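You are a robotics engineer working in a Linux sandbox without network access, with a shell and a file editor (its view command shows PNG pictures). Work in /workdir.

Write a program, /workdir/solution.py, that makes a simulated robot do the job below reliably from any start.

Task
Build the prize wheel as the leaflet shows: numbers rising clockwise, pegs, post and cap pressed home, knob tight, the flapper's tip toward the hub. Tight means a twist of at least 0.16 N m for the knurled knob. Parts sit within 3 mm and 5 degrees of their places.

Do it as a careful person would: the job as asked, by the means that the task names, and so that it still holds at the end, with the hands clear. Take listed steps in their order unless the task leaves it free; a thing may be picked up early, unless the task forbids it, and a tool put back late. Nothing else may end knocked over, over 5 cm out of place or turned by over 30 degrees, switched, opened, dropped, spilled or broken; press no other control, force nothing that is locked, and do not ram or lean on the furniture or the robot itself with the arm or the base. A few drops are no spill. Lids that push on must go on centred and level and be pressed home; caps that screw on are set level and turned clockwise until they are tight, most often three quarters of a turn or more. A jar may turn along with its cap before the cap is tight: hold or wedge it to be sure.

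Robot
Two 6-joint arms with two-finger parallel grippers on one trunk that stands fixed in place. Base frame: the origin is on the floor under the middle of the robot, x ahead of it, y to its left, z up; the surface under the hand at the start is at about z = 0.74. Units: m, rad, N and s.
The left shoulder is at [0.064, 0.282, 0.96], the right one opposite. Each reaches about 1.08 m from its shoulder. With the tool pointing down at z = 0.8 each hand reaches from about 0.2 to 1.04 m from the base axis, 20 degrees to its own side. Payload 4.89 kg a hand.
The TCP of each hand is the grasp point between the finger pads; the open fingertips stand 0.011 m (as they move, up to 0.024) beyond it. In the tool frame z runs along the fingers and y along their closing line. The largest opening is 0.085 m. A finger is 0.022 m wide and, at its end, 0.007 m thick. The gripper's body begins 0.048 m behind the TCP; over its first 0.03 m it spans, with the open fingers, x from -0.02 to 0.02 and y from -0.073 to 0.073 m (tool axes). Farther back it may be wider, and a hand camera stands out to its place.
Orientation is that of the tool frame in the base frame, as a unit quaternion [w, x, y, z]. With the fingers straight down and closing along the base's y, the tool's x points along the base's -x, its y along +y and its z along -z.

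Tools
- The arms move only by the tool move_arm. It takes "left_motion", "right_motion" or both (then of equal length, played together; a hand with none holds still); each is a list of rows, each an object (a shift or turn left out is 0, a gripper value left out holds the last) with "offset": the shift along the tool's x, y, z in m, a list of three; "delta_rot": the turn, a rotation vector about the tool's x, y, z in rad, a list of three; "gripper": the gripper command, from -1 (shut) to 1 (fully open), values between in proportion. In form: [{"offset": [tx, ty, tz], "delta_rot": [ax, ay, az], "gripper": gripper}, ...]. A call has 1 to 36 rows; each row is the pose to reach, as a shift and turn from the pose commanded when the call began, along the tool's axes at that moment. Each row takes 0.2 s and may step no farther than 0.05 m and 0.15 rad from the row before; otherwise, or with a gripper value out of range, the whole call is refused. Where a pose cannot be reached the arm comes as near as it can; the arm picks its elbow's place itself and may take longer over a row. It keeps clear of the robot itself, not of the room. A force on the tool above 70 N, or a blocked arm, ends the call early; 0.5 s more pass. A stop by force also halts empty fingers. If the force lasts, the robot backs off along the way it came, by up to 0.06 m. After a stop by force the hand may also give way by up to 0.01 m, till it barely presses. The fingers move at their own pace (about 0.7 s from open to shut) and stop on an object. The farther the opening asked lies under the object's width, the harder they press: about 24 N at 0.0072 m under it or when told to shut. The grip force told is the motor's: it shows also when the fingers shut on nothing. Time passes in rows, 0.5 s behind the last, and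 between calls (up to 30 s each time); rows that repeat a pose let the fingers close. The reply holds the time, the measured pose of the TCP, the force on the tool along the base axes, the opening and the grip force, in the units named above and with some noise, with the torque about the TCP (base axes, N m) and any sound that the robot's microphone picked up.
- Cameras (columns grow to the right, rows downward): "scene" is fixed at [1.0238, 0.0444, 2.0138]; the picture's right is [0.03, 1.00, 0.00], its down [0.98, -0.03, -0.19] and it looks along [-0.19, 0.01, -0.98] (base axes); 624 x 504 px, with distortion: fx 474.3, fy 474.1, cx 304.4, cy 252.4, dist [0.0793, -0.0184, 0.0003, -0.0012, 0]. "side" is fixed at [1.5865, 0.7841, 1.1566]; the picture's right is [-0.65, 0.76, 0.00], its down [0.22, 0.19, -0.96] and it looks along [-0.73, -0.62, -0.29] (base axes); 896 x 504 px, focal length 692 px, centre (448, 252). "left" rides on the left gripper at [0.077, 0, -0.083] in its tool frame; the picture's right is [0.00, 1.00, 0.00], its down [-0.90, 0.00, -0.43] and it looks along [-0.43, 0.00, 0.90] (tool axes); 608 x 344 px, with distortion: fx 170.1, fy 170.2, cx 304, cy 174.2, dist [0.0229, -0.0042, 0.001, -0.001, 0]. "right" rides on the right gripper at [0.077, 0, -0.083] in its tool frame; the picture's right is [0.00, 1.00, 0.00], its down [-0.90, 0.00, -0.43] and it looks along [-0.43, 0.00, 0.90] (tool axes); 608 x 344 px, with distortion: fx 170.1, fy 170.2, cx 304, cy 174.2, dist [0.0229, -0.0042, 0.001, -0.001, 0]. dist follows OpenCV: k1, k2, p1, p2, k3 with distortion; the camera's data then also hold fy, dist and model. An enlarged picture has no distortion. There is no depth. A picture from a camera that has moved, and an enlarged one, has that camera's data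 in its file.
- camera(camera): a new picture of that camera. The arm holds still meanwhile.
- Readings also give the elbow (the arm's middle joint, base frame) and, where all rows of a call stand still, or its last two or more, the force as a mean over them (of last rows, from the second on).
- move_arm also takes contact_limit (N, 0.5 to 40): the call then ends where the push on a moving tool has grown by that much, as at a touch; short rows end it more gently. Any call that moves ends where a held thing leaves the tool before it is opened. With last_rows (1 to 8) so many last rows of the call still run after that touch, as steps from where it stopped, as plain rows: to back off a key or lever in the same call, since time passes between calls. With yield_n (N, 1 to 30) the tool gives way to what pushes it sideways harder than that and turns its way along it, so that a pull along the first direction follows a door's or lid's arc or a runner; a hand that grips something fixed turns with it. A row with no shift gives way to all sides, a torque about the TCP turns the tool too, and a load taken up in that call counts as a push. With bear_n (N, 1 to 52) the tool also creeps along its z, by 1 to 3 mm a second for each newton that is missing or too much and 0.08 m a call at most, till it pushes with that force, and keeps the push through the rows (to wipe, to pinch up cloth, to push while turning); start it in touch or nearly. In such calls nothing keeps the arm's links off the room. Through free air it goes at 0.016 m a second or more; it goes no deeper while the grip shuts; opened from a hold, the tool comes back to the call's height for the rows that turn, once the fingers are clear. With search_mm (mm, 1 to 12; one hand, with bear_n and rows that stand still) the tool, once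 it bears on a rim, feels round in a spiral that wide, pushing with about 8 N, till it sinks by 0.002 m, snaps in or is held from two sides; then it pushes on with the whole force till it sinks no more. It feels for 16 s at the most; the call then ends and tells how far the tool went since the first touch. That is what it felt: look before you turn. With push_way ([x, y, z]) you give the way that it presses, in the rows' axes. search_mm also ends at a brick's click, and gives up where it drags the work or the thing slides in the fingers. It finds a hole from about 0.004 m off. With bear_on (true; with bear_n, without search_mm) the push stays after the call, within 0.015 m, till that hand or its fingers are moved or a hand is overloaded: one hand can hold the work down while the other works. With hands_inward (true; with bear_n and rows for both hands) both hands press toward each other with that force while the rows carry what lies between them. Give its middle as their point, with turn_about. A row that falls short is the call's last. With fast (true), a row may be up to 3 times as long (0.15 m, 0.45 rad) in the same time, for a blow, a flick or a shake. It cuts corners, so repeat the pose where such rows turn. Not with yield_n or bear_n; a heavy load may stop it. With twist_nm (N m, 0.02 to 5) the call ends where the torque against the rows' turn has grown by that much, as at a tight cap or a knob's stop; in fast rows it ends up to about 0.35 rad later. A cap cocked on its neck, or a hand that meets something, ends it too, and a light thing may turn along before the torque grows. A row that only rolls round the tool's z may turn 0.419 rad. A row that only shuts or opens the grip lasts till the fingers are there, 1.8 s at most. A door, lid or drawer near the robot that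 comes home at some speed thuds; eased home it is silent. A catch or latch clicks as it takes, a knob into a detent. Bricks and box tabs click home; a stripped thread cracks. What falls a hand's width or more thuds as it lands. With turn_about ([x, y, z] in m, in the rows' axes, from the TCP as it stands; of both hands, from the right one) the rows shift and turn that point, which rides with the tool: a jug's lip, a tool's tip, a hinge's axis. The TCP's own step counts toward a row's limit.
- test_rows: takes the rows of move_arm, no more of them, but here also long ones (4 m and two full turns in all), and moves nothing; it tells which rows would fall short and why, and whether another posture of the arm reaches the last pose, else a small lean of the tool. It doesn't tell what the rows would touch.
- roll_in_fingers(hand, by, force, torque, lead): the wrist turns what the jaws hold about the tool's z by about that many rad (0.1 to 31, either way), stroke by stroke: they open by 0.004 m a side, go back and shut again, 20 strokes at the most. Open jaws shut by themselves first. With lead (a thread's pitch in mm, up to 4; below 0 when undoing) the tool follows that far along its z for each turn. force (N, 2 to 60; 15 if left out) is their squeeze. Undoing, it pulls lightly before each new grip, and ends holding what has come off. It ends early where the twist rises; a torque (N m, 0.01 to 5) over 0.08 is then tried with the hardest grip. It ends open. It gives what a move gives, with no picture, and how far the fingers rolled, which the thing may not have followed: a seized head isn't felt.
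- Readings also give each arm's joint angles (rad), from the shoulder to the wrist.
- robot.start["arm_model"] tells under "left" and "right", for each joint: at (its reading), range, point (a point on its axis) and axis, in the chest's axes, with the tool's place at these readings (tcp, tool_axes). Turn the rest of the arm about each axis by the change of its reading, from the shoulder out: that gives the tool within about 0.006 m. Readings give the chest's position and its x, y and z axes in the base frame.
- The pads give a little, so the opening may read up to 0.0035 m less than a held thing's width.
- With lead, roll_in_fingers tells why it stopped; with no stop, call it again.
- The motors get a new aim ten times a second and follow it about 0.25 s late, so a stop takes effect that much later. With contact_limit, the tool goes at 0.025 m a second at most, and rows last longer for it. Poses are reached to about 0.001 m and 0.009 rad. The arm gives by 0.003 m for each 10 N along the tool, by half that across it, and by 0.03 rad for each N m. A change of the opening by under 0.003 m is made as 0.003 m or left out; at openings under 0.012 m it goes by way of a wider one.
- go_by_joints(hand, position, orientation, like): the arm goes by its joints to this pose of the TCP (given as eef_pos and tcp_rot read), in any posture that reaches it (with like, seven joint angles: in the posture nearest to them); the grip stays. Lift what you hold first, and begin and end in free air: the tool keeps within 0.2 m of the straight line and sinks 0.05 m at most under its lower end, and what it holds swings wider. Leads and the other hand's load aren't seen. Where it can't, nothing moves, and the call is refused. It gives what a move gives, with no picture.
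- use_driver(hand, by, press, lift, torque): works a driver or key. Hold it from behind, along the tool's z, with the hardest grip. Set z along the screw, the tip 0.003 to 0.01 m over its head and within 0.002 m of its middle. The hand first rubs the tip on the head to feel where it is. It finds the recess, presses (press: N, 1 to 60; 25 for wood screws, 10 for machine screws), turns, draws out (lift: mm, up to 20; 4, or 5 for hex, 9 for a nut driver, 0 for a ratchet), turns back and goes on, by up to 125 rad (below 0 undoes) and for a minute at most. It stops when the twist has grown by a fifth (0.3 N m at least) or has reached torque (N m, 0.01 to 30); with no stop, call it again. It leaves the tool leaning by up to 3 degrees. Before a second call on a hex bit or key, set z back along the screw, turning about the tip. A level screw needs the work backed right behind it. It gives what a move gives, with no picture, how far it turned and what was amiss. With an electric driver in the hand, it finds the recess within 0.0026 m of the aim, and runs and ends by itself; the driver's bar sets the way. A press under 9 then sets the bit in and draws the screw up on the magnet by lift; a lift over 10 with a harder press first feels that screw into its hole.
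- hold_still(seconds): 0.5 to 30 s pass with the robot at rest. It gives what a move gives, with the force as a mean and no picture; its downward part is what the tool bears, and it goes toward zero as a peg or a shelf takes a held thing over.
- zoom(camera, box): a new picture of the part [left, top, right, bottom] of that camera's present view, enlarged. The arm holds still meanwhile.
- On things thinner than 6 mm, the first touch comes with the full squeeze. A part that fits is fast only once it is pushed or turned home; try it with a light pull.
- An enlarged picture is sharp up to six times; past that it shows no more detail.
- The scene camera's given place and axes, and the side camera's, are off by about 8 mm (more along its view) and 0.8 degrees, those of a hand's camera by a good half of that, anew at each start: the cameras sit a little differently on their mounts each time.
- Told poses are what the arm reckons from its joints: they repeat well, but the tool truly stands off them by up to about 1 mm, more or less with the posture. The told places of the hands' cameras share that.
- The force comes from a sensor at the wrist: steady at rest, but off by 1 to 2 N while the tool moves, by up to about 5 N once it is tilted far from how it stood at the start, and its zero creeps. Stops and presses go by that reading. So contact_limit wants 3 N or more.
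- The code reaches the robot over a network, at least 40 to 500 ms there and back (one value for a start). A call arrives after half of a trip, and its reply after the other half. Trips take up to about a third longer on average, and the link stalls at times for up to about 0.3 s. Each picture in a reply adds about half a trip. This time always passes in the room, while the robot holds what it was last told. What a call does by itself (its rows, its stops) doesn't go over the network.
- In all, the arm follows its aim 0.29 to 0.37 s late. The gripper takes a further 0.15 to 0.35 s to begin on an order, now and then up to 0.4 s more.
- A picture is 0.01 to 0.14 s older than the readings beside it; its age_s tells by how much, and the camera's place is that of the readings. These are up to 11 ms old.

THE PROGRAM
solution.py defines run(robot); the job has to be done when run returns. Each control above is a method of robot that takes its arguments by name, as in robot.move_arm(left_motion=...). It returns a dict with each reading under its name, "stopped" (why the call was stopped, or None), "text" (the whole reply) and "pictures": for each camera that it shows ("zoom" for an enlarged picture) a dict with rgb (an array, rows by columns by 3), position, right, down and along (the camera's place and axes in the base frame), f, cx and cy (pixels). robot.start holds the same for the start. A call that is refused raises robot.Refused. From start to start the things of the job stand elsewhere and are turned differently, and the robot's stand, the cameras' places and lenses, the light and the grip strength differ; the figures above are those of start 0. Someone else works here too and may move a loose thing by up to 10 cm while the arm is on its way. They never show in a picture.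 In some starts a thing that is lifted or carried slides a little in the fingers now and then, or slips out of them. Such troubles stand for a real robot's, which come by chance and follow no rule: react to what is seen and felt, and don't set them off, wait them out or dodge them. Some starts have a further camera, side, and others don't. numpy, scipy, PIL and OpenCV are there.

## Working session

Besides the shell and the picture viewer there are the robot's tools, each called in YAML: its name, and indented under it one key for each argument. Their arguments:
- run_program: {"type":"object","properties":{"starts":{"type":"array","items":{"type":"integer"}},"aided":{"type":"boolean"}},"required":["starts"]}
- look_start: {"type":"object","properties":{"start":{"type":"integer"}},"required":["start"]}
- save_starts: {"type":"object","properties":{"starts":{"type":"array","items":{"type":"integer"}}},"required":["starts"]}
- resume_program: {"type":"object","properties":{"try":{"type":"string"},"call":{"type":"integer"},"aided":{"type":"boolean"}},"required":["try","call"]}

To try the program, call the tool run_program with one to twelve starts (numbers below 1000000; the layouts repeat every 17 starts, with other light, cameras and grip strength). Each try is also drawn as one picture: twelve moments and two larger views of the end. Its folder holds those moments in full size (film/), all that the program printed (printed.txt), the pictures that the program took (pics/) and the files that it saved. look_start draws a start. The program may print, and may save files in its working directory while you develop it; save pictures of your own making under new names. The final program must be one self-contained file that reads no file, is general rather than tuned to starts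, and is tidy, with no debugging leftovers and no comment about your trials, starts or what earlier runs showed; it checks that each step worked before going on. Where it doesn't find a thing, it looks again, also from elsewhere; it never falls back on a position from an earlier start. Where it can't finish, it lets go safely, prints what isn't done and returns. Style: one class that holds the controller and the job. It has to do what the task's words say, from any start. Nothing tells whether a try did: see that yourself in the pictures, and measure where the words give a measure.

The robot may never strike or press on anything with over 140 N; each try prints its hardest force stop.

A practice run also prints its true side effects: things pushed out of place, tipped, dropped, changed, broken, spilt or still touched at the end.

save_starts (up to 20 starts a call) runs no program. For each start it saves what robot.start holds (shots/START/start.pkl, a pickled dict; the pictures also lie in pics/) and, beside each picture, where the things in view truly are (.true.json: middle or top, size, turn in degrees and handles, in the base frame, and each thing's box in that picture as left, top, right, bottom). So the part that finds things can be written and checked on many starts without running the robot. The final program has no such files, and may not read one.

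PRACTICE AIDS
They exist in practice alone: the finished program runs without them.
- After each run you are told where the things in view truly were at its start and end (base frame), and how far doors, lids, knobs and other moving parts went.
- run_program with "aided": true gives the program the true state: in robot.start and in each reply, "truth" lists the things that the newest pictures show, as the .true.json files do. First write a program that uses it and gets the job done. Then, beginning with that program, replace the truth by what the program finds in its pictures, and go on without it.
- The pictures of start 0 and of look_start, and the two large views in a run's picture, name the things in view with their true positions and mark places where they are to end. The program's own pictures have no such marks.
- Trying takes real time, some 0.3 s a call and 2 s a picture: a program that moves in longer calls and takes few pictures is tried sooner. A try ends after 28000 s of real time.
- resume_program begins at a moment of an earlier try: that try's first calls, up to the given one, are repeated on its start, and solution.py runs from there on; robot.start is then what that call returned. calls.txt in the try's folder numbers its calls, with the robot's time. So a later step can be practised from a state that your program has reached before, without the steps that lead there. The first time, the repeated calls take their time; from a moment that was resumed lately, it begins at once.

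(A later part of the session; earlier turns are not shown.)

run_program:
  starts: [170,171,173,174,176,179,180,181,182,184]

```text
start 170: the program ran to its end; ended at 1486 s after 1532 calls; force stops 0; side effects: none; picture: runs/049_start170/film.png
truly, at the start (base frame, m): thrust bearing middle [0.986, 0.152, 0.745], turned -78.0 degrees; wooden wheel middle [0.892, -0.356, 0.752], turned -171.0 degrees; red segment middle [0.587, 0.289, 0.746], turned -137.0 degrees; yellow segment middle [0.529, 0.459, 0.746], turned -18.0 degrees; green segment middle [0.694, 0.461, 0.746], turned -76.0 degrees; white segment middle [0.73, 0.288, 0.746], turned 101.0 degrees; blue segment middle [0.933, 0.394, 0.746], turned 153.0 degrees; orange segment middle [0.903, 0.281, 0.746], turned -147.0 degrees; hub cover middle [0.48, -0.439, 0.748], turned 178.0 degrees; red flapper middle [0.706, 0.197, 0.745], turned 40.0 degrees; brass peg middle [0.805, -0.167, 0.745], turned 94.0 degrees; brass peg middle [0.597, -0.317, 0.745], turned -128.0 degrees; brass peg middle [0.566, 0.095, 0.745], turned 177.0 degrees; brass peg middle [0.668, -0.164, 0.745], turned -170.0 degrees; brass peg middle [0.622, -0.095, 0.745], turned -81.0 degrees; brass peg middle [0.606, -0.248, 0.745], turned 66.0 degrees
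truly, at the end (base frame, m): thrust bearing middle [0.74, -0.039, 0.767], turned -50.0 degrees; wooden wheel middle [0.74, -0.039, 0.784], turned 10.0 degrees; red segment middle [0.693, 0.015, 0.79], turned -140.0 degrees; yellow segment middle [0.764, 0.029, 0.79], turned 161.0 degrees; green segment middle [0.811, -0.027, 0.79], turned 101.0 degrees; white segment middle [0.786, -0.094, 0.79], turned 40.0 degrees; blue segment middle [0.716, -0.107, 0.79], turned -20.0 degrees; orange segment middle [0.669, -0.052, 0.79], turned -80.0 degrees; hub cover middle [0.48, -0.439, 0.748], turned 178.0 degrees; red flapper middle [0.706, 0.197, 0.745], turned 40.0 degrees; brass peg middle [0.637, -0.003, 0.797], turned 117.0 degrees; brass peg middle [0.842, -0.076, 0.797], turned -55.0 degrees; brass peg middle [0.759, -0.147, 0.797], turned -134.0 degrees; brass peg middle [0.721, 0.068, 0.797], turned 92.0 degrees; brass peg middle [0.735, -0.016, 0.789], turned -75.0 degrees; brass peg middle [0.708, -0.039, 0.789], turned -180.0 degrees
t115.1)
[1529 1474s] atop peg 6 0.4466 1.326 (749.7 -15.5 58.8 h163.5 t107.7)
[1529 1474s] atop peg 6 0.4466 1.345 (772.4 -41.2 45.4 h147.5 t67.3)
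[1529 1474s] atop peg 6 0.4466 1.48 (772.3 -40.4 46.1 h134.1 t60.8)
[1529 1474s] atop peg 6 0.4277 1.427 (744.2 -10.6 60.9 h-141.9 t90.0)
[1529 1474s] atop peg 6 0.4277 1.328 (723.1 -43.4 60.9 h57.5 t90.0)
== checkpoint 1529 real 1890
[1531 1479s] locate peg 6 0.4906 (764.8 -0.4 58.2 h-79.8 t85.8) v159
Setback: the peg 6 isn't where it was.
Not done: peg 1, peg 2, peg 3, peg 4, peg 5, peg 6, cover, knob, post, flapper, cap.
real 1898 s, 1532 calls

start 171: the program ran to its end; ended at 570 s after 430 calls; force stops 0; side effects: none; picture: runs/049_start171/film.png
truly, at the start (base frame, m): thrust bearing middle [0.416, -0.331, 0.745], turned -111.0 degrees; wooden wheel middle [0.553, 0.374, 0.752], turned 71.0 degrees; red segment middle [0.54, -0.505, 0.746], turned -9.0 degrees; yellow segment middle [0.701, -0.556, 0.746], turned 90.0 degrees; green segment middle [0.725, -0.283, 0.746], turned 172.0 degrees; white segment middle [0.532, -0.267, 0.746], turned -104.0 degrees; blue segment middle [0.767, -0.437, 0.746], turned -172.0 degrees; orange segment middle [0.385, -0.014, 0.746], turned 103.0 degrees; hub cover middle [0.866, 0.307, 0.748], turned 25.0 degrees; red flapper middle [0.746, -0.157, 0.745], turned -77.0 degrees; brass peg middle [0.805, -0.071, 0.745], turned -124.0 degrees; brass peg middle [0.691, 0.109, 0.745], turned 161.0 degrees; brass peg middle [0.537, 0.127, 0.745], turned -147.0 degrees; brass peg middle [0.635, -0.22, 0.745], turned -87.0 degrees; brass peg middle [0.469, -0.14, 0.745], turned 80.0 degrees; brass peg middle [0.817, -0.291, 0.745], turned 50.0 degrees
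truly, at the end (base frame, m): thrust bearing middle [0.61, -0.01, 0.767], turned -79.0 degrees; wooden wheel middle [0.61, -0.01, 0.784], turned 26.0 degrees; red segment middle [0.676, 0.022, 0.79], turned 116.0 degrees; yellow segment middle [0.671, -0.05, 0.79], turned 56.0 degrees; green segment middle [0.606, -0.082, 0.79], turned -4.0 degrees; white segment middle [0.546, -0.042, 0.79], turned -65.0 degrees; blue segment middle [0.58, -0.069, 0.802], turned -174.0 degrees; orange segment middle [0.372, 0.003, 0.746], turned 60.0 degrees; hub cover middle [0.866, 0.307, 0.748], turned 25.0 degrees; red flapper middle [0.746, -0.157, 0.745], turned -77.0 degrees; brass peg middle [0.805, -0.071, 0.745], turned -124.0 degrees; brass peg middle [0.691, 0.109, 0.745], turned 161.0 degrees; brass peg middle [0.537, 0.127, 0.745], turned -147.0 degrees; brass peg middle [0.635, -0.22, 0.745], turned -87.0 degrees; brass peg middle [0.469, -0.14, 0.745], turned 80.0 degrees; brass peg middle [0.817, -0.291, 0.745], turned 50.0 degrees
eft  tilt -12 w53 cost 0.9 turn 0 
[415 538s] locate segment 6 0.9295 (291.9 0.8 -0.3 h-60.4 t0.0) v056
[417 542s] at grasp [ 0.43  0.16 -0.48  1.75  0.45  3.64] [0.1 0.5 0.3]
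[418 544s] grip 0.0528 0.0527 [0.1 0.5 0.6]
[422 552s] locate wheel 0.8978 (609.6 -10.3 31.8 h-4.1 t0.0) v057
Setback: the wheel has turned by itself.
   stop: stopped in row 2 (left hand): the force on the tool changed by as much as was asked; the commanded pose now li
[426 561s] laid segment 6 -0.3836
Not done: segment 6, peg 1, peg 2, peg 3, peg 4, peg 5, peg 6, cover, knob, post, flapper, cap.
real 694 s, 430 calls

start 173: the program ran to its end; ended at 793 s after 474 calls; force stops 0; side effects: none; picture: runs/049_start173/film.png
truly, at the start (base frame, m): thrust bearing middle [0.604, 0.272, 0.745], turned 124.0 degrees; wooden wheel middle [0.815, -0.356, 0.752], turned 45.0 degrees; red segment middle [0.695, 0.282, 0.746], turned 70.0 degrees; yellow segment middle [0.545, 0.463, 0.746], turned -15.0 degrees; green segment middle [0.889, 0.33, 0.746], turned -174.0 degrees; white segment middle [0.438, 0.269, 0.746], turned 66.0 degrees; blue segment middle [0.767, 0.446, 0.746], turned -41.0 degrees; orange segment middle [0.904, 0.123, 0.746], turned 104.0 degrees; hub cover middle [0.504, -0.427, 0.748], turned 161.0 degrees; red flapper middle [0.67, 0.424, 0.745], turned -178.0 degrees; brass peg middle [0.593, -0.328, 0.745], turned -154.0 degrees; brass peg middle [0.494, -0.079, 0.745], turned 46.0 degrees; brass peg middle [0.492, -0.101, 0.745], turned -161.0 degrees; brass peg middle [0.531, -0.312, 0.745], turned -33.0 degrees; brass peg middle [0.622, 0.164, 0.745], turned -46.0 degrees; brass peg middle [0.528, 0.077, 0.745], turned 81.0 degrees
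truly, at the end (base frame, m): thrust bearing middle [0.69, -0.04, 0.767], turned 80.0 degrees; wooden wheel middle [0.69, -0.04, 0.784], turned 89.0 degrees; red segment middle [0.626, -0.075, 0.79], turned -61.0 degrees; yellow segment middle [0.629, -0.003, 0.79], turned -121.0 degrees; green segment middle [0.692, 0.031, 0.79], turned 179.0 degrees; white segment middle [0.753, -0.006, 0.79], turned 119.0 degrees; blue segment middle [0.752, -0.078, 0.79], turned 59.0 degrees; orange segment middle [0.688, -0.112, 0.79], turned -1.0 degrees; hub cover middle [0.504, -0.427, 0.748], turned 161.0 degrees; red flapper middle [0.67, 0.424, 0.745], turned -178.0 degrees; brass peg middle [0.593, -0.328, 0.745], turned -154.0 degrees; brass peg middle [0.494, -0.079, 0.745], turned 46.0 degrees; brass peg middle [0.492, -0.101, 0.745], turned -161.0 degrees; brass peg middle [0.634, -0.134, 0.797], turned -123.0 degrees; brass peg middle [0.638, 0.055, 0.797], turned 116.0 degrees; brass peg middle [0.72, -0.057, 0.789], turned 179.0 degrees
ght  tilt 35 w10 cost 1.3 turn 0 
[443 741s] locate peg 6 0.315 (1063.9 -631.9 5.1 h175.0 t90.0) v068
Setback: the peg 6 isn't where it was.
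[447 752s] work wheel 0.9226 (690.3 -40.9 31.7 h59.1 t0.0)
[448 752s] locate leaflet 0.9921 (460.7 -18.9 0.1 h-0.4 t61.0) v069
[458 752s] seek ['peg 6'] left
== checkpoint 468 real 835
[468 752s] plan peg 6 right  tilt 45 w10 cost 1.2 turn 0 
[471 782s] locate peg 6 0.4625 (1051.1 -609.8 5.0 h-90.1 t90.0) v070
Setback: the peg 6 isn't where it was.
Not done: peg 1, peg 2, peg 3, peg 4, peg 5, peg 6, cover, knob, post, flapper, cap.
real 847 s, 474 calls

start 174: the program ran to its end; ended at 671 s after 542 calls; force stops 0; side effects: none; picture: runs/049_start174/film.png
truly, at the start (base frame, m): thrust bearing middle [0.838, 0.269, 0.745], turned 108.0 degrees; wooden wheel middle [0.964, -0.426, 0.752], turned -37.0 degrees; red segment middle [0.999, 0.02, 0.746], turned 147.0 degrees; yellow segment middle [0.733, 0.332, 0.746], turned 89.0 degrees; green segment middle [0.987, 0.363, 0.746], turned 11.0 degrees; white segment middle [0.522, 0.197, 0.746], turned 96.0 degrees; blue segment middle [0.538, 0.331, 0.746], turned 1.0 degrees; orange segment middle [0.694, 0.094, 0.746], turned 75.0 degrees; hub cover middle [0.707, -0.469, 0.748], turned 95.0 degrees; red flapper middle [0.604, -0.012, 0.745], turned 180.0 degrees; brass peg middle [0.665, -0.068, 0.745], turned -98.0 degrees; brass peg middle [0.751, -0.353, 0.745], turned -67.0 degrees; brass peg middle [0.914, -0.071, 0.745], turned 105.0 degrees; brass peg middle [0.702, -0.293, 0.745], turned 158.0 degrees; brass peg middle [0.431, -0.411, 0.745], turned 151.0 degrees; brass peg middle [0.83, 0.078, 0.745], turned 52.0 degrees
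truly, at the end (base frame, m): thrust bearing middle [0.79, -0.14, 0.767], turned 67.0 degrees; wooden wheel middle [0.79, -0.14, 0.784], turned -51.0 degrees; red segment middle [0.862, -0.13, 0.79], turned 100.0 degrees; yellow segment middle [0.836, -0.196, 0.79], turned 39.0 degrees; green segment middle [0.743, -0.15, 0.797], turned 56.0 degrees; white segment middle [0.522, 0.197, 0.746], turned 96.0 degrees; blue segment middle [0.538, 0.331, 0.746], turned 1.0 degrees; orange segment middle [0.694, 0.094, 0.746], turned 75.0 degrees; hub cover middle [0.707, -0.469, 0.748], turned 95.0 degrees; red flapper middle [0.604, -0.012, 0.745], turned 180.0 degrees; brass peg middle [0.62, 0.047, 0.745], turned 60.0 degrees; brass peg middle [0.751, -0.353, 0.745], turned -67.0 degrees; brass peg middle [0.619, 0.243, 0.745], turned -88.0 degrees; brass peg middle [0.702, -0.293, 0.745], turned 158.0 degrees; brass peg middle [0.431, -0.411, 0.745], turned 151.0 degrees; brass peg middle [0.83, 0.078, 0.745], turned 52.0 degrees
1
[531 644s] inspect segment 3 0.6837 (758.3 -211.3 43.5 h-110.4 t0.0) v042 [ 4.3  -4.58 -0.08  0.    0.    9.11]
== checkpoint 531 real 797
[531 644s] plan segment 3 right  tilt 0 w53 cost 2.9 turn 0 [ 0.68 -0.64]
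[534 654s] locate segment 3 0.7393 (770.1 -214.7 49.7 h-109.2 t9.7) v043
[536 658s] at grasp [ 0.27 -0.47 -0.62 -0.53 -1.46  3.35] [-0.5  1.4  0.5]
[537 659s] grip 0 0.0527 [-0.3  1.2  1. ]
Setback: the fingers missed the segment 3.
Not done: segment 3, segment 4, segment 5, segment 6, peg 1, peg 2, peg 3, peg 4, peg 5, peg 6, cover, knob, post, flapper, cap.
real 812 s, 542 calls

start 176: the program ran to its end; ended at 909 s after 730 calls; force stops 0; side effects: none; picture: runs/049_start176/film.png
truly, at the start (base frame, m): thrust bearing middle [0.653, 0.111, 0.745], turned -78.0 degrees; wooden wheel middle [0.82, -0.474, 0.752], turned 84.0 degrees; red segment middle [0.911, 0.077, 0.746], turned 167.0 degrees; yellow segment middle [0.555, 0.198, 0.746], turned -64.0 degrees; green segment middle [0.847, 0.216, 0.746], turned -19.0 degrees; white segment middle [0.686, 0.203, 0.746], turned -17.0 degrees; blue segment middle [1.002, 0.364, 0.746], turned -14.0 degrees; orange segment middle [1.036, 0.174, 0.746], turned 97.0 degrees; hub cover middle [0.595, -0.476, 0.748], turned 112.0 degrees; red flapper middle [0.795, 0.104, 0.745], turned -69.0 degrees; brass peg middle [0.666, -0.08, 0.745], turned 93.0 degrees; brass peg middle [0.704, 0.066, 0.745], turned 81.0 degrees; brass peg middle [0.607, -0.039, 0.745], turned -126.0 degrees; brass peg middle [0.591, 0.047, 0.745], turned 158.0 degrees; brass peg middle [0.741, 0.063, 0.745], turned -80.0 degrees; brass peg middle [0.726, 0.12, 0.745], turned -157.0 degrees
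truly, at the end (base frame, m): thrust bearing middle [0.79, -0.14, 0.767], turned -129.0 degrees; wooden wheel middle [0.79, -0.14, 0.784], turned -8.0 degrees; red segment middle [0.862, -0.149, 0.79], turned 83.0 degrees; yellow segment middle [0.818, -0.206, 0.79], turned 22.0 degrees; green segment middle [0.746, -0.196, 0.79], turned -38.0 degrees; white segment middle [0.717, -0.13, 0.79], turned -98.0 degrees; blue segment middle [0.762, -0.073, 0.79], turned -157.0 degrees; orange segment middle [0.834, -0.083, 0.79], turned 143.0 degrees; hub cover middle [0.595, -0.476, 0.748], turned 112.0 degrees; red flapper middle [0.795, 0.104, 0.745], turned -69.0 degrees; brass peg middle [0.775, -0.248, 0.797], turned -110.0 degrees; brass peg middle [0.766, -0.011, 0.745], turned 7.0 degrees; brass peg middle [0.784, -0.105, 0.789], turned 142.0 degrees; brass peg middle [0.876, -0.207, 0.797], turned -75.0 degrees; brass peg middle [0.803, -0.031, 0.797], turned 131.0 degrees; brass peg middle [0.703, -0.072, 0.797], turned 98.0 degrees
5 isn't where it was.
[702 879s] work wheel 0.8978 (789.2 -139.9 31.7 h21.9 t0.0)
[703 879s] locate leaflet 0.9926 (560.4 -120.2 0.1 h0.2 t61.0) v093
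[713 879s] seek ['peg 5', 'peg 6'] left
== checkpoint 723 real 1097
[723 879s] plan peg 6 right rough tilt 15 w10 cost 5.7 turn 0 [ 0.6  -0.65]
[725 894s] locate peg 6 0.9589 (767.6 -29.0 4.9 h96.4 t90.0) v094
== checkpoint 725 real 1102
[728 901s] locate peg 6 0.9455 (767.9 -29.3 4.8 h96.2 t90.0) v095
Setback: no hand can take the peg 5.
Not done: peg 1, peg 2, peg 3, peg 4, peg 5, peg 6, cover, knob, post, flapper, cap.
real 1113 s, 730 calls

start 179: the program ran to its end; ended at 806 s after 653 calls; force stops 0; side effects: none; picture: runs/049_start179/film.png
truly, at the start (base frame, m): thrust bearing middle [0.991, -0.019, 0.745], turned -81.0 degrees; wooden wheel middle [0.918, -0.498, 0.752], turned -18.0 degrees; red segment middle [0.826, 0.111, 0.746], turned -89.0 degrees; yellow segment middle [0.668, 0.29, 0.746], turned -16.0 degrees; green segment middle [0.845, 0.319, 0.746], turned 87.0 degrees; white segment middle [1.039, 0.219, 0.746], turned -9.0 degrees; blue segment middle [0.964, 0.07, 0.746], turned -172.0 degrees; orange segment middle [0.933, 0.198, 0.746], turned 106.0 degrees; hub cover middle [0.666, -0.574, 0.748], turned 56.0 degrees; red flapper middle [0.72, 0.162, 0.745], turned -40.0 degrees; brass peg middle [0.738, -0.269, 0.745], turned -112.0 degrees; brass peg middle [0.654, -0.453, 0.745], turned -113.0 degrees; brass peg middle [0.667, -0.371, 0.745], turned 85.0 degrees; brass peg middle [0.593, -0.464, 0.745], turned -94.0 degrees; brass peg middle [1.02, -0.126, 0.745], turned 44.0 degrees; brass peg middle [0.645, -0.238, 0.745], turned 133.0 degrees
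truly, at the end (base frame, m): thrust bearing middle [0.84, -0.14, 0.767], turned -119.0 degrees; wooden wheel middle [0.84, -0.14, 0.784], turned -124.0 degrees; red segment middle [0.913, -0.145, 0.79], turned 86.0 degrees; yellow segment middle [0.873, -0.205, 0.79], turned 27.0 degrees; green segment middle [0.801, -0.2, 0.79], turned -33.0 degrees; white segment middle [0.769, -0.136, 0.79], turned -94.0 degrees; blue segment middle [0.809, -0.18, 0.802], turned 176.0 degrees; orange segment middle [0.933, 0.198, 0.746], turned 106.0 degrees; hub cover middle [0.666, -0.574, 0.748], turned 56.0 degrees; red flapper middle [0.72, 0.162, 0.745], turned -40.0 degrees; brass peg middle [0.738, -0.269, 0.745], turned -112.0 degrees; brass peg middle [0.654, -0.453, 0.745], turned -113.0 degrees; brass peg middle [0.667, -0.371, 0.745], turned 85.0 degrees; brass peg middle [0.593, -0.464, 0.745], turned -94.0 degrees; brass peg middle [0.603, 0.386, 0.745], turned -119.0 degrees; brass peg middle [0.645, -0.238, 0.745], turned 133.0 degrees
 -140.3 31.4 h-93.0 t0.0) v055
[642 776s] inspect segment 5 0.7596 (803.5 -76.9 43.4 h116.7 t0.0) v056 [ 1.15  5.81 -0.02  0.    0.   -5.28]
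== checkpoint 642 real 945
[642 776s] plan segment 5 left  tilt 0 w53 cost 3.2 turn 0 [0.79 0.39]
[646 790s] locate segment 5 0.8188 (810.0 -74.1 44.2 h116.2 t0.0) v057
[648 794s] at grasp [ 0.34 -0.43  0.26 -1.95 -0.45 -0.44] [-0.3 -0.3 -0.1]
[649 796s] grip 0 0.0527 [-0.8  0.  -0.3]
Setback: the fingers missed the segment 5.
Not done: segment 5, segment 6, peg 1, peg 2, peg 3, peg 4, peg 5, peg 6, cover, knob, post, flapper, cap.
real 963 s, 653 calls

start 180: the program ran to its end; ended at 511 s after 532 calls; force stops 0; side effects: none; picture: runs/049_start180/film.png
truly, at the start (base frame, m): thrust bearing middle [0.742, 0.257, 0.745], turned 17.0 degrees; wooden wheel middle [0.842, -0.387, 0.752], turned 74.0 degrees; red segment middle [0.774, 0.438, 0.746], turned 179.0 degrees; yellow segment middle [0.484, 0.271, 0.746], turned -152.0 degrees; green segment middle [0.908, 0.247, 0.746], turned -9.0 degrees; white segment middle [0.611, 0.271, 0.746], turned 146.0 degrees; blue segment middle [0.581, 0.396, 0.746], turned -177.0 degrees; orange segment middle [0.911, 0.448, 0.746], turned -125.0 degrees; hub cover middle [0.591, -0.458, 0.748], turned 42.0 degrees; red flapper middle [0.628, 0.088, 0.745], turned 159.0 degrees; brass peg middle [0.636, -0.244, 0.745], turned -158.0 degrees; brass peg middle [0.866, -0.189, 0.745], turned -133.0 degrees; brass peg middle [0.597, -0.072, 0.745], turned -129.0 degrees; brass peg middle [0.61, 0.171, 0.745], turned 177.0 degrees; brass peg middle [0.945, 0.063, 0.745], turned 27.0 degrees; brass peg middle [0.898, 0.156, 0.745], turned 55.0 degrees
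truly, at the end (base frame, m): thrust bearing middle [0.79, -0.04, 0.767], turned -30.0 degrees; wooden wheel middle [0.79, -0.04, 0.784], turned 58.0 degrees; red segment middle [0.827, 0.022, 0.79], turned 148.0 degrees; yellow segment middle [0.706, -0.017, 0.794], turned -151.0 degrees; green segment middle [0.908, 0.247, 0.746], turned -9.0 degrees; white segment middle [0.611, 0.271, 0.746], turned 146.0 degrees; blue segment middle [0.581, 0.396, 0.746], turned -177.0 degrees; orange segment middle [0.911, 0.448, 0.746], turned -125.0 degrees; hub cover middle [0.591, -0.458, 0.748], turned 42.0 degrees; red flapper middle [0.628, 0.088, 0.745], turned 159.0 degrees; brass peg middle [0.636, -0.244, 0.745], turned -158.0 degrees; brass peg middle [0.866, -0.189, 0.745], turned -130.0 degrees; brass peg middle [0.597, -0.072, 0.745], turned -129.0 degrees; brass peg middle [0.61, 0.171, 0.745], turned 177.0 degrees; brass peg middle [0.945, 0.063, 0.745], turned 27.0 degrees; brass peg middle [0.898, 0.156, 0.745], turned 55.0 degrees

[522 484s] inspect segment 2 0.7854 (856.3 -41.6 43.3 h-1.7 t0.0) v032 [-6.17 -0.8  -0.07  0.    0.   -4.53]
== checkpoint 522 real 709
[522 484s] plan segment 2 right  tilt 0 w53 cost 2.7 turn 0 [ 0.64 -0.33]
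[525 496s] locate segment 2 0.701 (864.2 -45.9 43.7 h-1.5 t0.0) v033
[527 500s] at grasp [ 0.18 -0.32 -0.22  0.04  2.83  0.02] [0.2 0.  0. ]
[528 502s] grip 0 0.0527 [-0.3  0.2  0. ]
Setback: the fingers missed the segment 2.
Not done: segment 2, segment 3, segment 4, segment 5, segment 6, peg 1, peg 2, peg 3, peg 4, peg 5, peg 6, cover, knob, post, flapper, cap.
real 723 s, 532 calls

start 181: the program ran to its end; ended at 1417 s after 940 calls; force stops 0; side effects: none; picture: runs/049_start181/film.png
truly, at the start (base frame, m): thrust bearing middle [0.922, 0.221, 0.745], turned -43.0 degrees; wooden wheel middle [0.914, -0.446, 0.752], turned -166.0 degrees; red segment middle [0.666, 0.203, 0.746], turned -166.0 degrees; yellow segment middle [0.595, 0.301, 0.746], turned -170.0 degrees; green segment middle [1.005, 0.113, 0.746], turned -108.0 degrees; white segment middle [0.794, 0.147, 0.746], turned -154.0 degrees; blue segment middle [0.967, 0.35, 0.746], turned -69.0 degrees; orange segment middle [0.748, 0.395, 0.746], turned -170.0 degrees; hub cover middle [0.633, -0.508, 0.748], turned 173.0 degrees; red flapper middle [0.914, 0.063, 0.745], turned 70.0 degrees; brass peg middle [0.733, -0.354, 0.745], turned 141.0 degrees; brass peg middle [0.89, -0.27, 0.745], turned -90.0 degrees; brass peg middle [0.743, -0.39, 0.745], turned -118.0 degrees; brass peg middle [0.737, -0.265, 0.745], turned 140.0 degrees; brass peg middle [0.709, 0.06, 0.745], turned -21.0 degrees; brass peg middle [0.563, -0.377, 0.745], turned -166.0 degrees
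truly, at the end (base frame, m): thrust bearing middle [0.84, -0.14, 0.767], turned -45.0 degrees; wooden wheel middle [0.84, -0.14, 0.784], turned 141.0 degrees; red segment middle [0.851, -0.069, 0.79], turned 171.0 degrees; yellow segment middle [0.907, -0.114, 0.79], turned 111.0 degrees; green segment middle [0.896, -0.185, 0.79], turned 51.0 degrees; white segment middle [0.829, -0.211, 0.79], turned -9.0 degrees; blue segment middle [0.772, -0.166, 0.79], turned -69.0 degrees; orange segment middle [0.784, -0.095, 0.79], turned -129.0 degrees; hub cover middle [0.633, -0.508, 0.748], turned 173.0 degrees; red flapper middle [0.899, 0.086, 0.745], turned 69.0 degrees; brass peg middle [0.8, -0.038, 0.798], turned 147.0 degrees; brass peg middle [0.696, -0.215, 0.745], turned 12.0 degrees; brass peg middle [0.908, -0.055, 0.797], turned 87.0 degrees; brass peg middle [0.879, -0.243, 0.797], turned -145.0 degrees; brass peg middle [0.732, -0.124, 0.796], turned 144.0 degrees; brass peg middle [0.771, -0.225, 0.797], turned -142.0 degrees
e leaflet 0.9979 (608.2 -126.1 -0.5 h-2.6 t61.0) v132
== checkpoint 934 real 1476
[934 1392s] plan peg 6 right rough tilt 0 w36 cost 5.7 turn 0 [0.59 0.22]
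[936 1406s] locate peg 6 0.9406 (691.6 -198.1 5.0 h-78.3 t90.0) v133
[936 1406s] locate rack 0.9387 (675.0 -192.7 0.1 h89.9 t0.0) v134
== checkpoint 936 real 1481
[938 1410s] locate peg 6 0.9315 (691.4 -197.8 5.1 h-78.6 t90.0) v135
[938 1410s] locate rack 0.9727 (674.7 -190.1 0.2 h89.9 t0.0) v136
Setback: no hand can take the peg 6.
Not done: peg 1, peg 2, peg 3, peg 4, peg 5, peg 6, cover, knob, post, flapper, cap.
real 1489 s, 940 calls

start 182: the program ran to its end; ended at 1302 s after 889 calls; force stops 0; side effects: none; picture: runs/049_start182/film.png
truly, at the start (base frame, m): thrust bearing middle [1.028, 0.039, 0.745], turned 48.0 degrees; wooden wheel middle [0.753, -0.474, 0.752], turned 41.0 degrees; red segment middle [0.578, 0.413, 0.746], turned 43.0 degrees; yellow segment middle [0.703, 0.361, 0.746], turned -80.0 degrees; green segment middle [0.867, 0.447, 0.746], turned -52.0 degrees; white segment middle [0.473, 0.272, 0.746], turned 81.0 degrees; blue segment middle [0.777, 0.215, 0.746], turned -124.0 degrees; orange segment middle [0.659, 0.149, 0.746], turned -135.0 degrees; hub cover middle [0.484, -0.449, 0.748], turned 142.0 degrees; red flapper middle [0.593, 0.253, 0.745], turned 40.0 degrees; brass peg middle [0.632, -0.215, 0.745], turned -26.0 degrees; brass peg middle [0.895, -0.109, 0.745], turned 162.0 degrees; brass peg middle [0.615, -0.09, 0.745], turned -75.0 degrees; brass peg middle [0.579, 0.018, 0.745], turned -170.0 degrees; brass peg middle [0.723, -0.27, 0.745], turned 125.0 degrees; brass peg middle [0.522, -0.336, 0.745], turned 18.0 degrees
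truly, at the end (base frame, m): thrust bearing middle [0.74, -0.09, 0.767], turned -105.0 degrees; wooden wheel middle [0.74, -0.09, 0.784], turned 101.0 degrees; red segment middle [0.685, -0.137, 0.79], turned -49.0 degrees; yellow segment middle [0.672, -0.066, 0.79], turned -109.0 degrees; green segment middle [0.726, -0.02, 0.79], turned -169.0 degrees; white segment middle [0.795, -0.043, 0.79], turned 131.0 degrees; blue segment middle [0.807, -0.114, 0.79], turned 71.0 degrees; orange segment middle [0.753, -0.162, 0.79], turned 10.0 degrees; hub cover middle [0.484, -0.449, 0.748], turned 142.0 degrees; red flapper middle [0.593, 0.253, 0.745], turned 40.0 degrees; brass peg middle [0.632, -0.215, 0.745], turned -26.0 degrees; brass peg middle [0.776, 0.013, 0.797], turned 143.0 degrees; brass peg middle [0.669, -0.008, 0.796], turned 74.0 degrees; brass peg middle [0.579, 0.018, 0.745], turned -170.0 degrees; brass peg middle [0.745, -0.04, 0.801], turned 19.0 degrees; brass peg middle [0.704, -0.193, 0.797], turned -129.0 degrees
.2 -91.3 31.4 h70.4 t0.0)
[820 1224s] locate leaflet 0.978 (511.1 -70.0 -0.5 h0.1 t61.0) v092
[830 1224s] seek ['peg 6'] left
[840 1224s] seek ['peg 6'] right
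[850 1224s] seek ['peg 6'] [0.74 0.11 0.74]
[861 1255s] seek ['peg 6'] [ 0.54 -0.09  0.74]
[872 1266s] seek ['peg 6'] [ 0.74 -0.29  0.74]
== checkpoint 883 real 1289
[883 1276s] plan peg 6 right  tilt 35 w10 cost 1.3 turn 0 
[886 1294s] locate peg 6 0.3181 (329.3 -673.0 5.1 h-5.8 t90.0) v093
Setback: the peg 6 isn't where it was.
Not done: peg 1, peg 2, peg 3, peg 4, peg 5, peg 6, cover, knob, post, flapper, cap.
real 1300 s, 889 calls

start 184: the program ran to its end; ended at 355 s after 346 calls; force stops 0; side effects: none; picture: runs/049_start184/film.png
truly, at the start (base frame, m): thrust bearing middle [0.873, 0.122, 0.745], turned 90.0 degrees; wooden wheel middle [0.88, -0.363, 0.752], turned 91.0 degrees; red segment middle [0.969, 0.235, 0.746], turned 164.0 degrees; yellow segment middle [0.617, 0.41, 0.746], turned 174.0 degrees; green segment middle [0.775, 0.397, 0.746], turned 117.0 degrees; white segment middle [0.538, 0.251, 0.746], turned -13.0 degrees; blue segment middle [0.766, 0.191, 0.746], turned -174.0 degrees; orange segment middle [1.021, 0.363, 0.746], turned 152.0 degrees; hub cover middle [0.641, -0.492, 0.748], turned 32.0 degrees; red flapper middle [0.631, 0.014, 0.745], turned -95.0 degrees; brass peg middle [0.659, -0.376, 0.745], turned 107.0 degrees; brass peg middle [0.59, -0.191, 0.745], turned 26.0 degrees; brass peg middle [0.626, 0.105, 0.745], turned -3.0 degrees; brass peg middle [0.68, -0.227, 0.745], turned -133.0 degrees; brass peg middle [0.776, 0.129, 0.745], turned 142.0 degrees; brass peg middle [0.964, -0.11, 0.745], turned 33.0 degrees
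truly, at the end (base frame, m): thrust bearing middle [0.79, -0.09, 0.767], turned 60.0 degrees; wooden wheel middle [0.684, -0.272, 0.765], turned 88.0 degrees; red segment middle [0.969, 0.235, 0.746], turned 164.0 degrees; yellow segment middle [0.617, 0.41, 0.746], turned 174.0 degrees; green segment middle [0.775, 0.397, 0.746], turned 117.0 degrees; white segment middle [0.538, 0.251, 0.746], turned -13.0 degrees; blue segment middle [0.766, 0.191, 0.746], turned -174.0 degrees; orange segment middle [1.021, 0.363, 0.746], turned 152.0 degrees; hub cover middle [0.641, -0.492, 0.748], turned 32.0 degrees; red flapper middle [0.631, 0.014, 0.745], turned -95.0 degrees; brass peg middle [0.658, -0.377, 0.745], turned -164.0 degrees; brass peg middle [0.59, -0.191, 0.745], turned 26.0 degrees; brass peg middle [0.626, 0.105, 0.745], turned -3.0 degrees; brass peg middle [0.68, -0.227, 0.745], turned -133.0 degrees; brass peg middle [0.776, 0.129, 0.745], turned 142.0 degrees; brass peg middle [0.998, -0.154, 0.745], turned -54.0 degrees
65 (641.8 37.1 16.5 h-100.6 t0.0)
== checkpoint 337 real 508
[337 327s] plan flapper right  tilt 0 w21 cost 2.9 turn 0 [ 0.8  -0.46]
[340 342s] locate flapper 0.6379 (629.9 1.5 16.6 h84.7 t0.0) v016
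[340 342s] locate rack 0.602 (625.0 -64.6 0.0 h89.7 t0.0) v017
[342 346s] at grasp [ 0.01  0.29 -0.65  0.    0.    0.77] [-0.2  0.4  0.2]
[343 347s] grip 0 0.021 [-0.3  0.2  0. ]
Setback: the fingers missed the flapper.
Not done: wheel, segment 1, segment 2, segment 3, segment 4, segment 5, segment 6, peg 1, peg 2, peg 3, peg 4, peg 5, peg 6, cover, knob, post, flapper, cap.
real 522 s, 346 calls
```

```bash
cd /workdir && wc -l src/*.py && ls old && cat build.py && ls runs | tail -15
```

```text
   233 src/a_head.py
   217 src/b_kit.py
   161 src/c_link.py
   111 src/d_arm.py
   127 src/e_fit.py
   183 src/f_find.py
   237 src/g_plan.py
   345 src/h_eye.py
   406 src/i_job.py
    92 src/z_dev.py
  2112 total
ba.py
det1.py
det2.py
exlib.py
geo.py
metro1.py
metro2.py
metro3.py
metro4.py
metro5.py
metro6.py
offl.py
ortho.py
src
src_0225
src_0400
src_0430
src_0515
src_0610
src_0730
src_0810
src_0900
src_0930
src_2200
"""python3 build.py [final] [state=FILE] [stop=NAME] [extra=FILE]"""
import sys,glob,re,base64,zlib
opt=dict(a.split('=') if '=' in a else (a,1) for a in sys.argv[1:])
src=''.join(open(f).read() for f in sorted(glob.glob('/workdir/src/[a-y]_*.py')))
if 'final' in opt:
    src=''.join(l for l in src.splitlines(True) if not re.match(r'\s*self\.(note|checkpoint)\(',l))
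else:
    dev=open('/workdir/src/z_dev.py').read()
    if 'state' in opt: dev=dev.replace('STATE = None','STATE = %r'%base64.b64encode(zlib.compress(open(opt['state'],'rb').read())).decode())
    if 'stop' in opt: dev=dev.replace('STOP = None','STOP = %r'%opt['stop'])
    src+=dev
    if 'extra' in opt: src+=open(opt['extra']).read()
open('/workdir/solution.py','w').write(src)
compile(src,'solution.py','exec')
print(len(src.splitlines()),'lines')
048_start174
048_start175
048_start177
048_start179
048_start182
049_start170
049_start171
049_start173
049_start174
049_start176
049_start179
049_start180
049_start181
049_start182
049_start184
```

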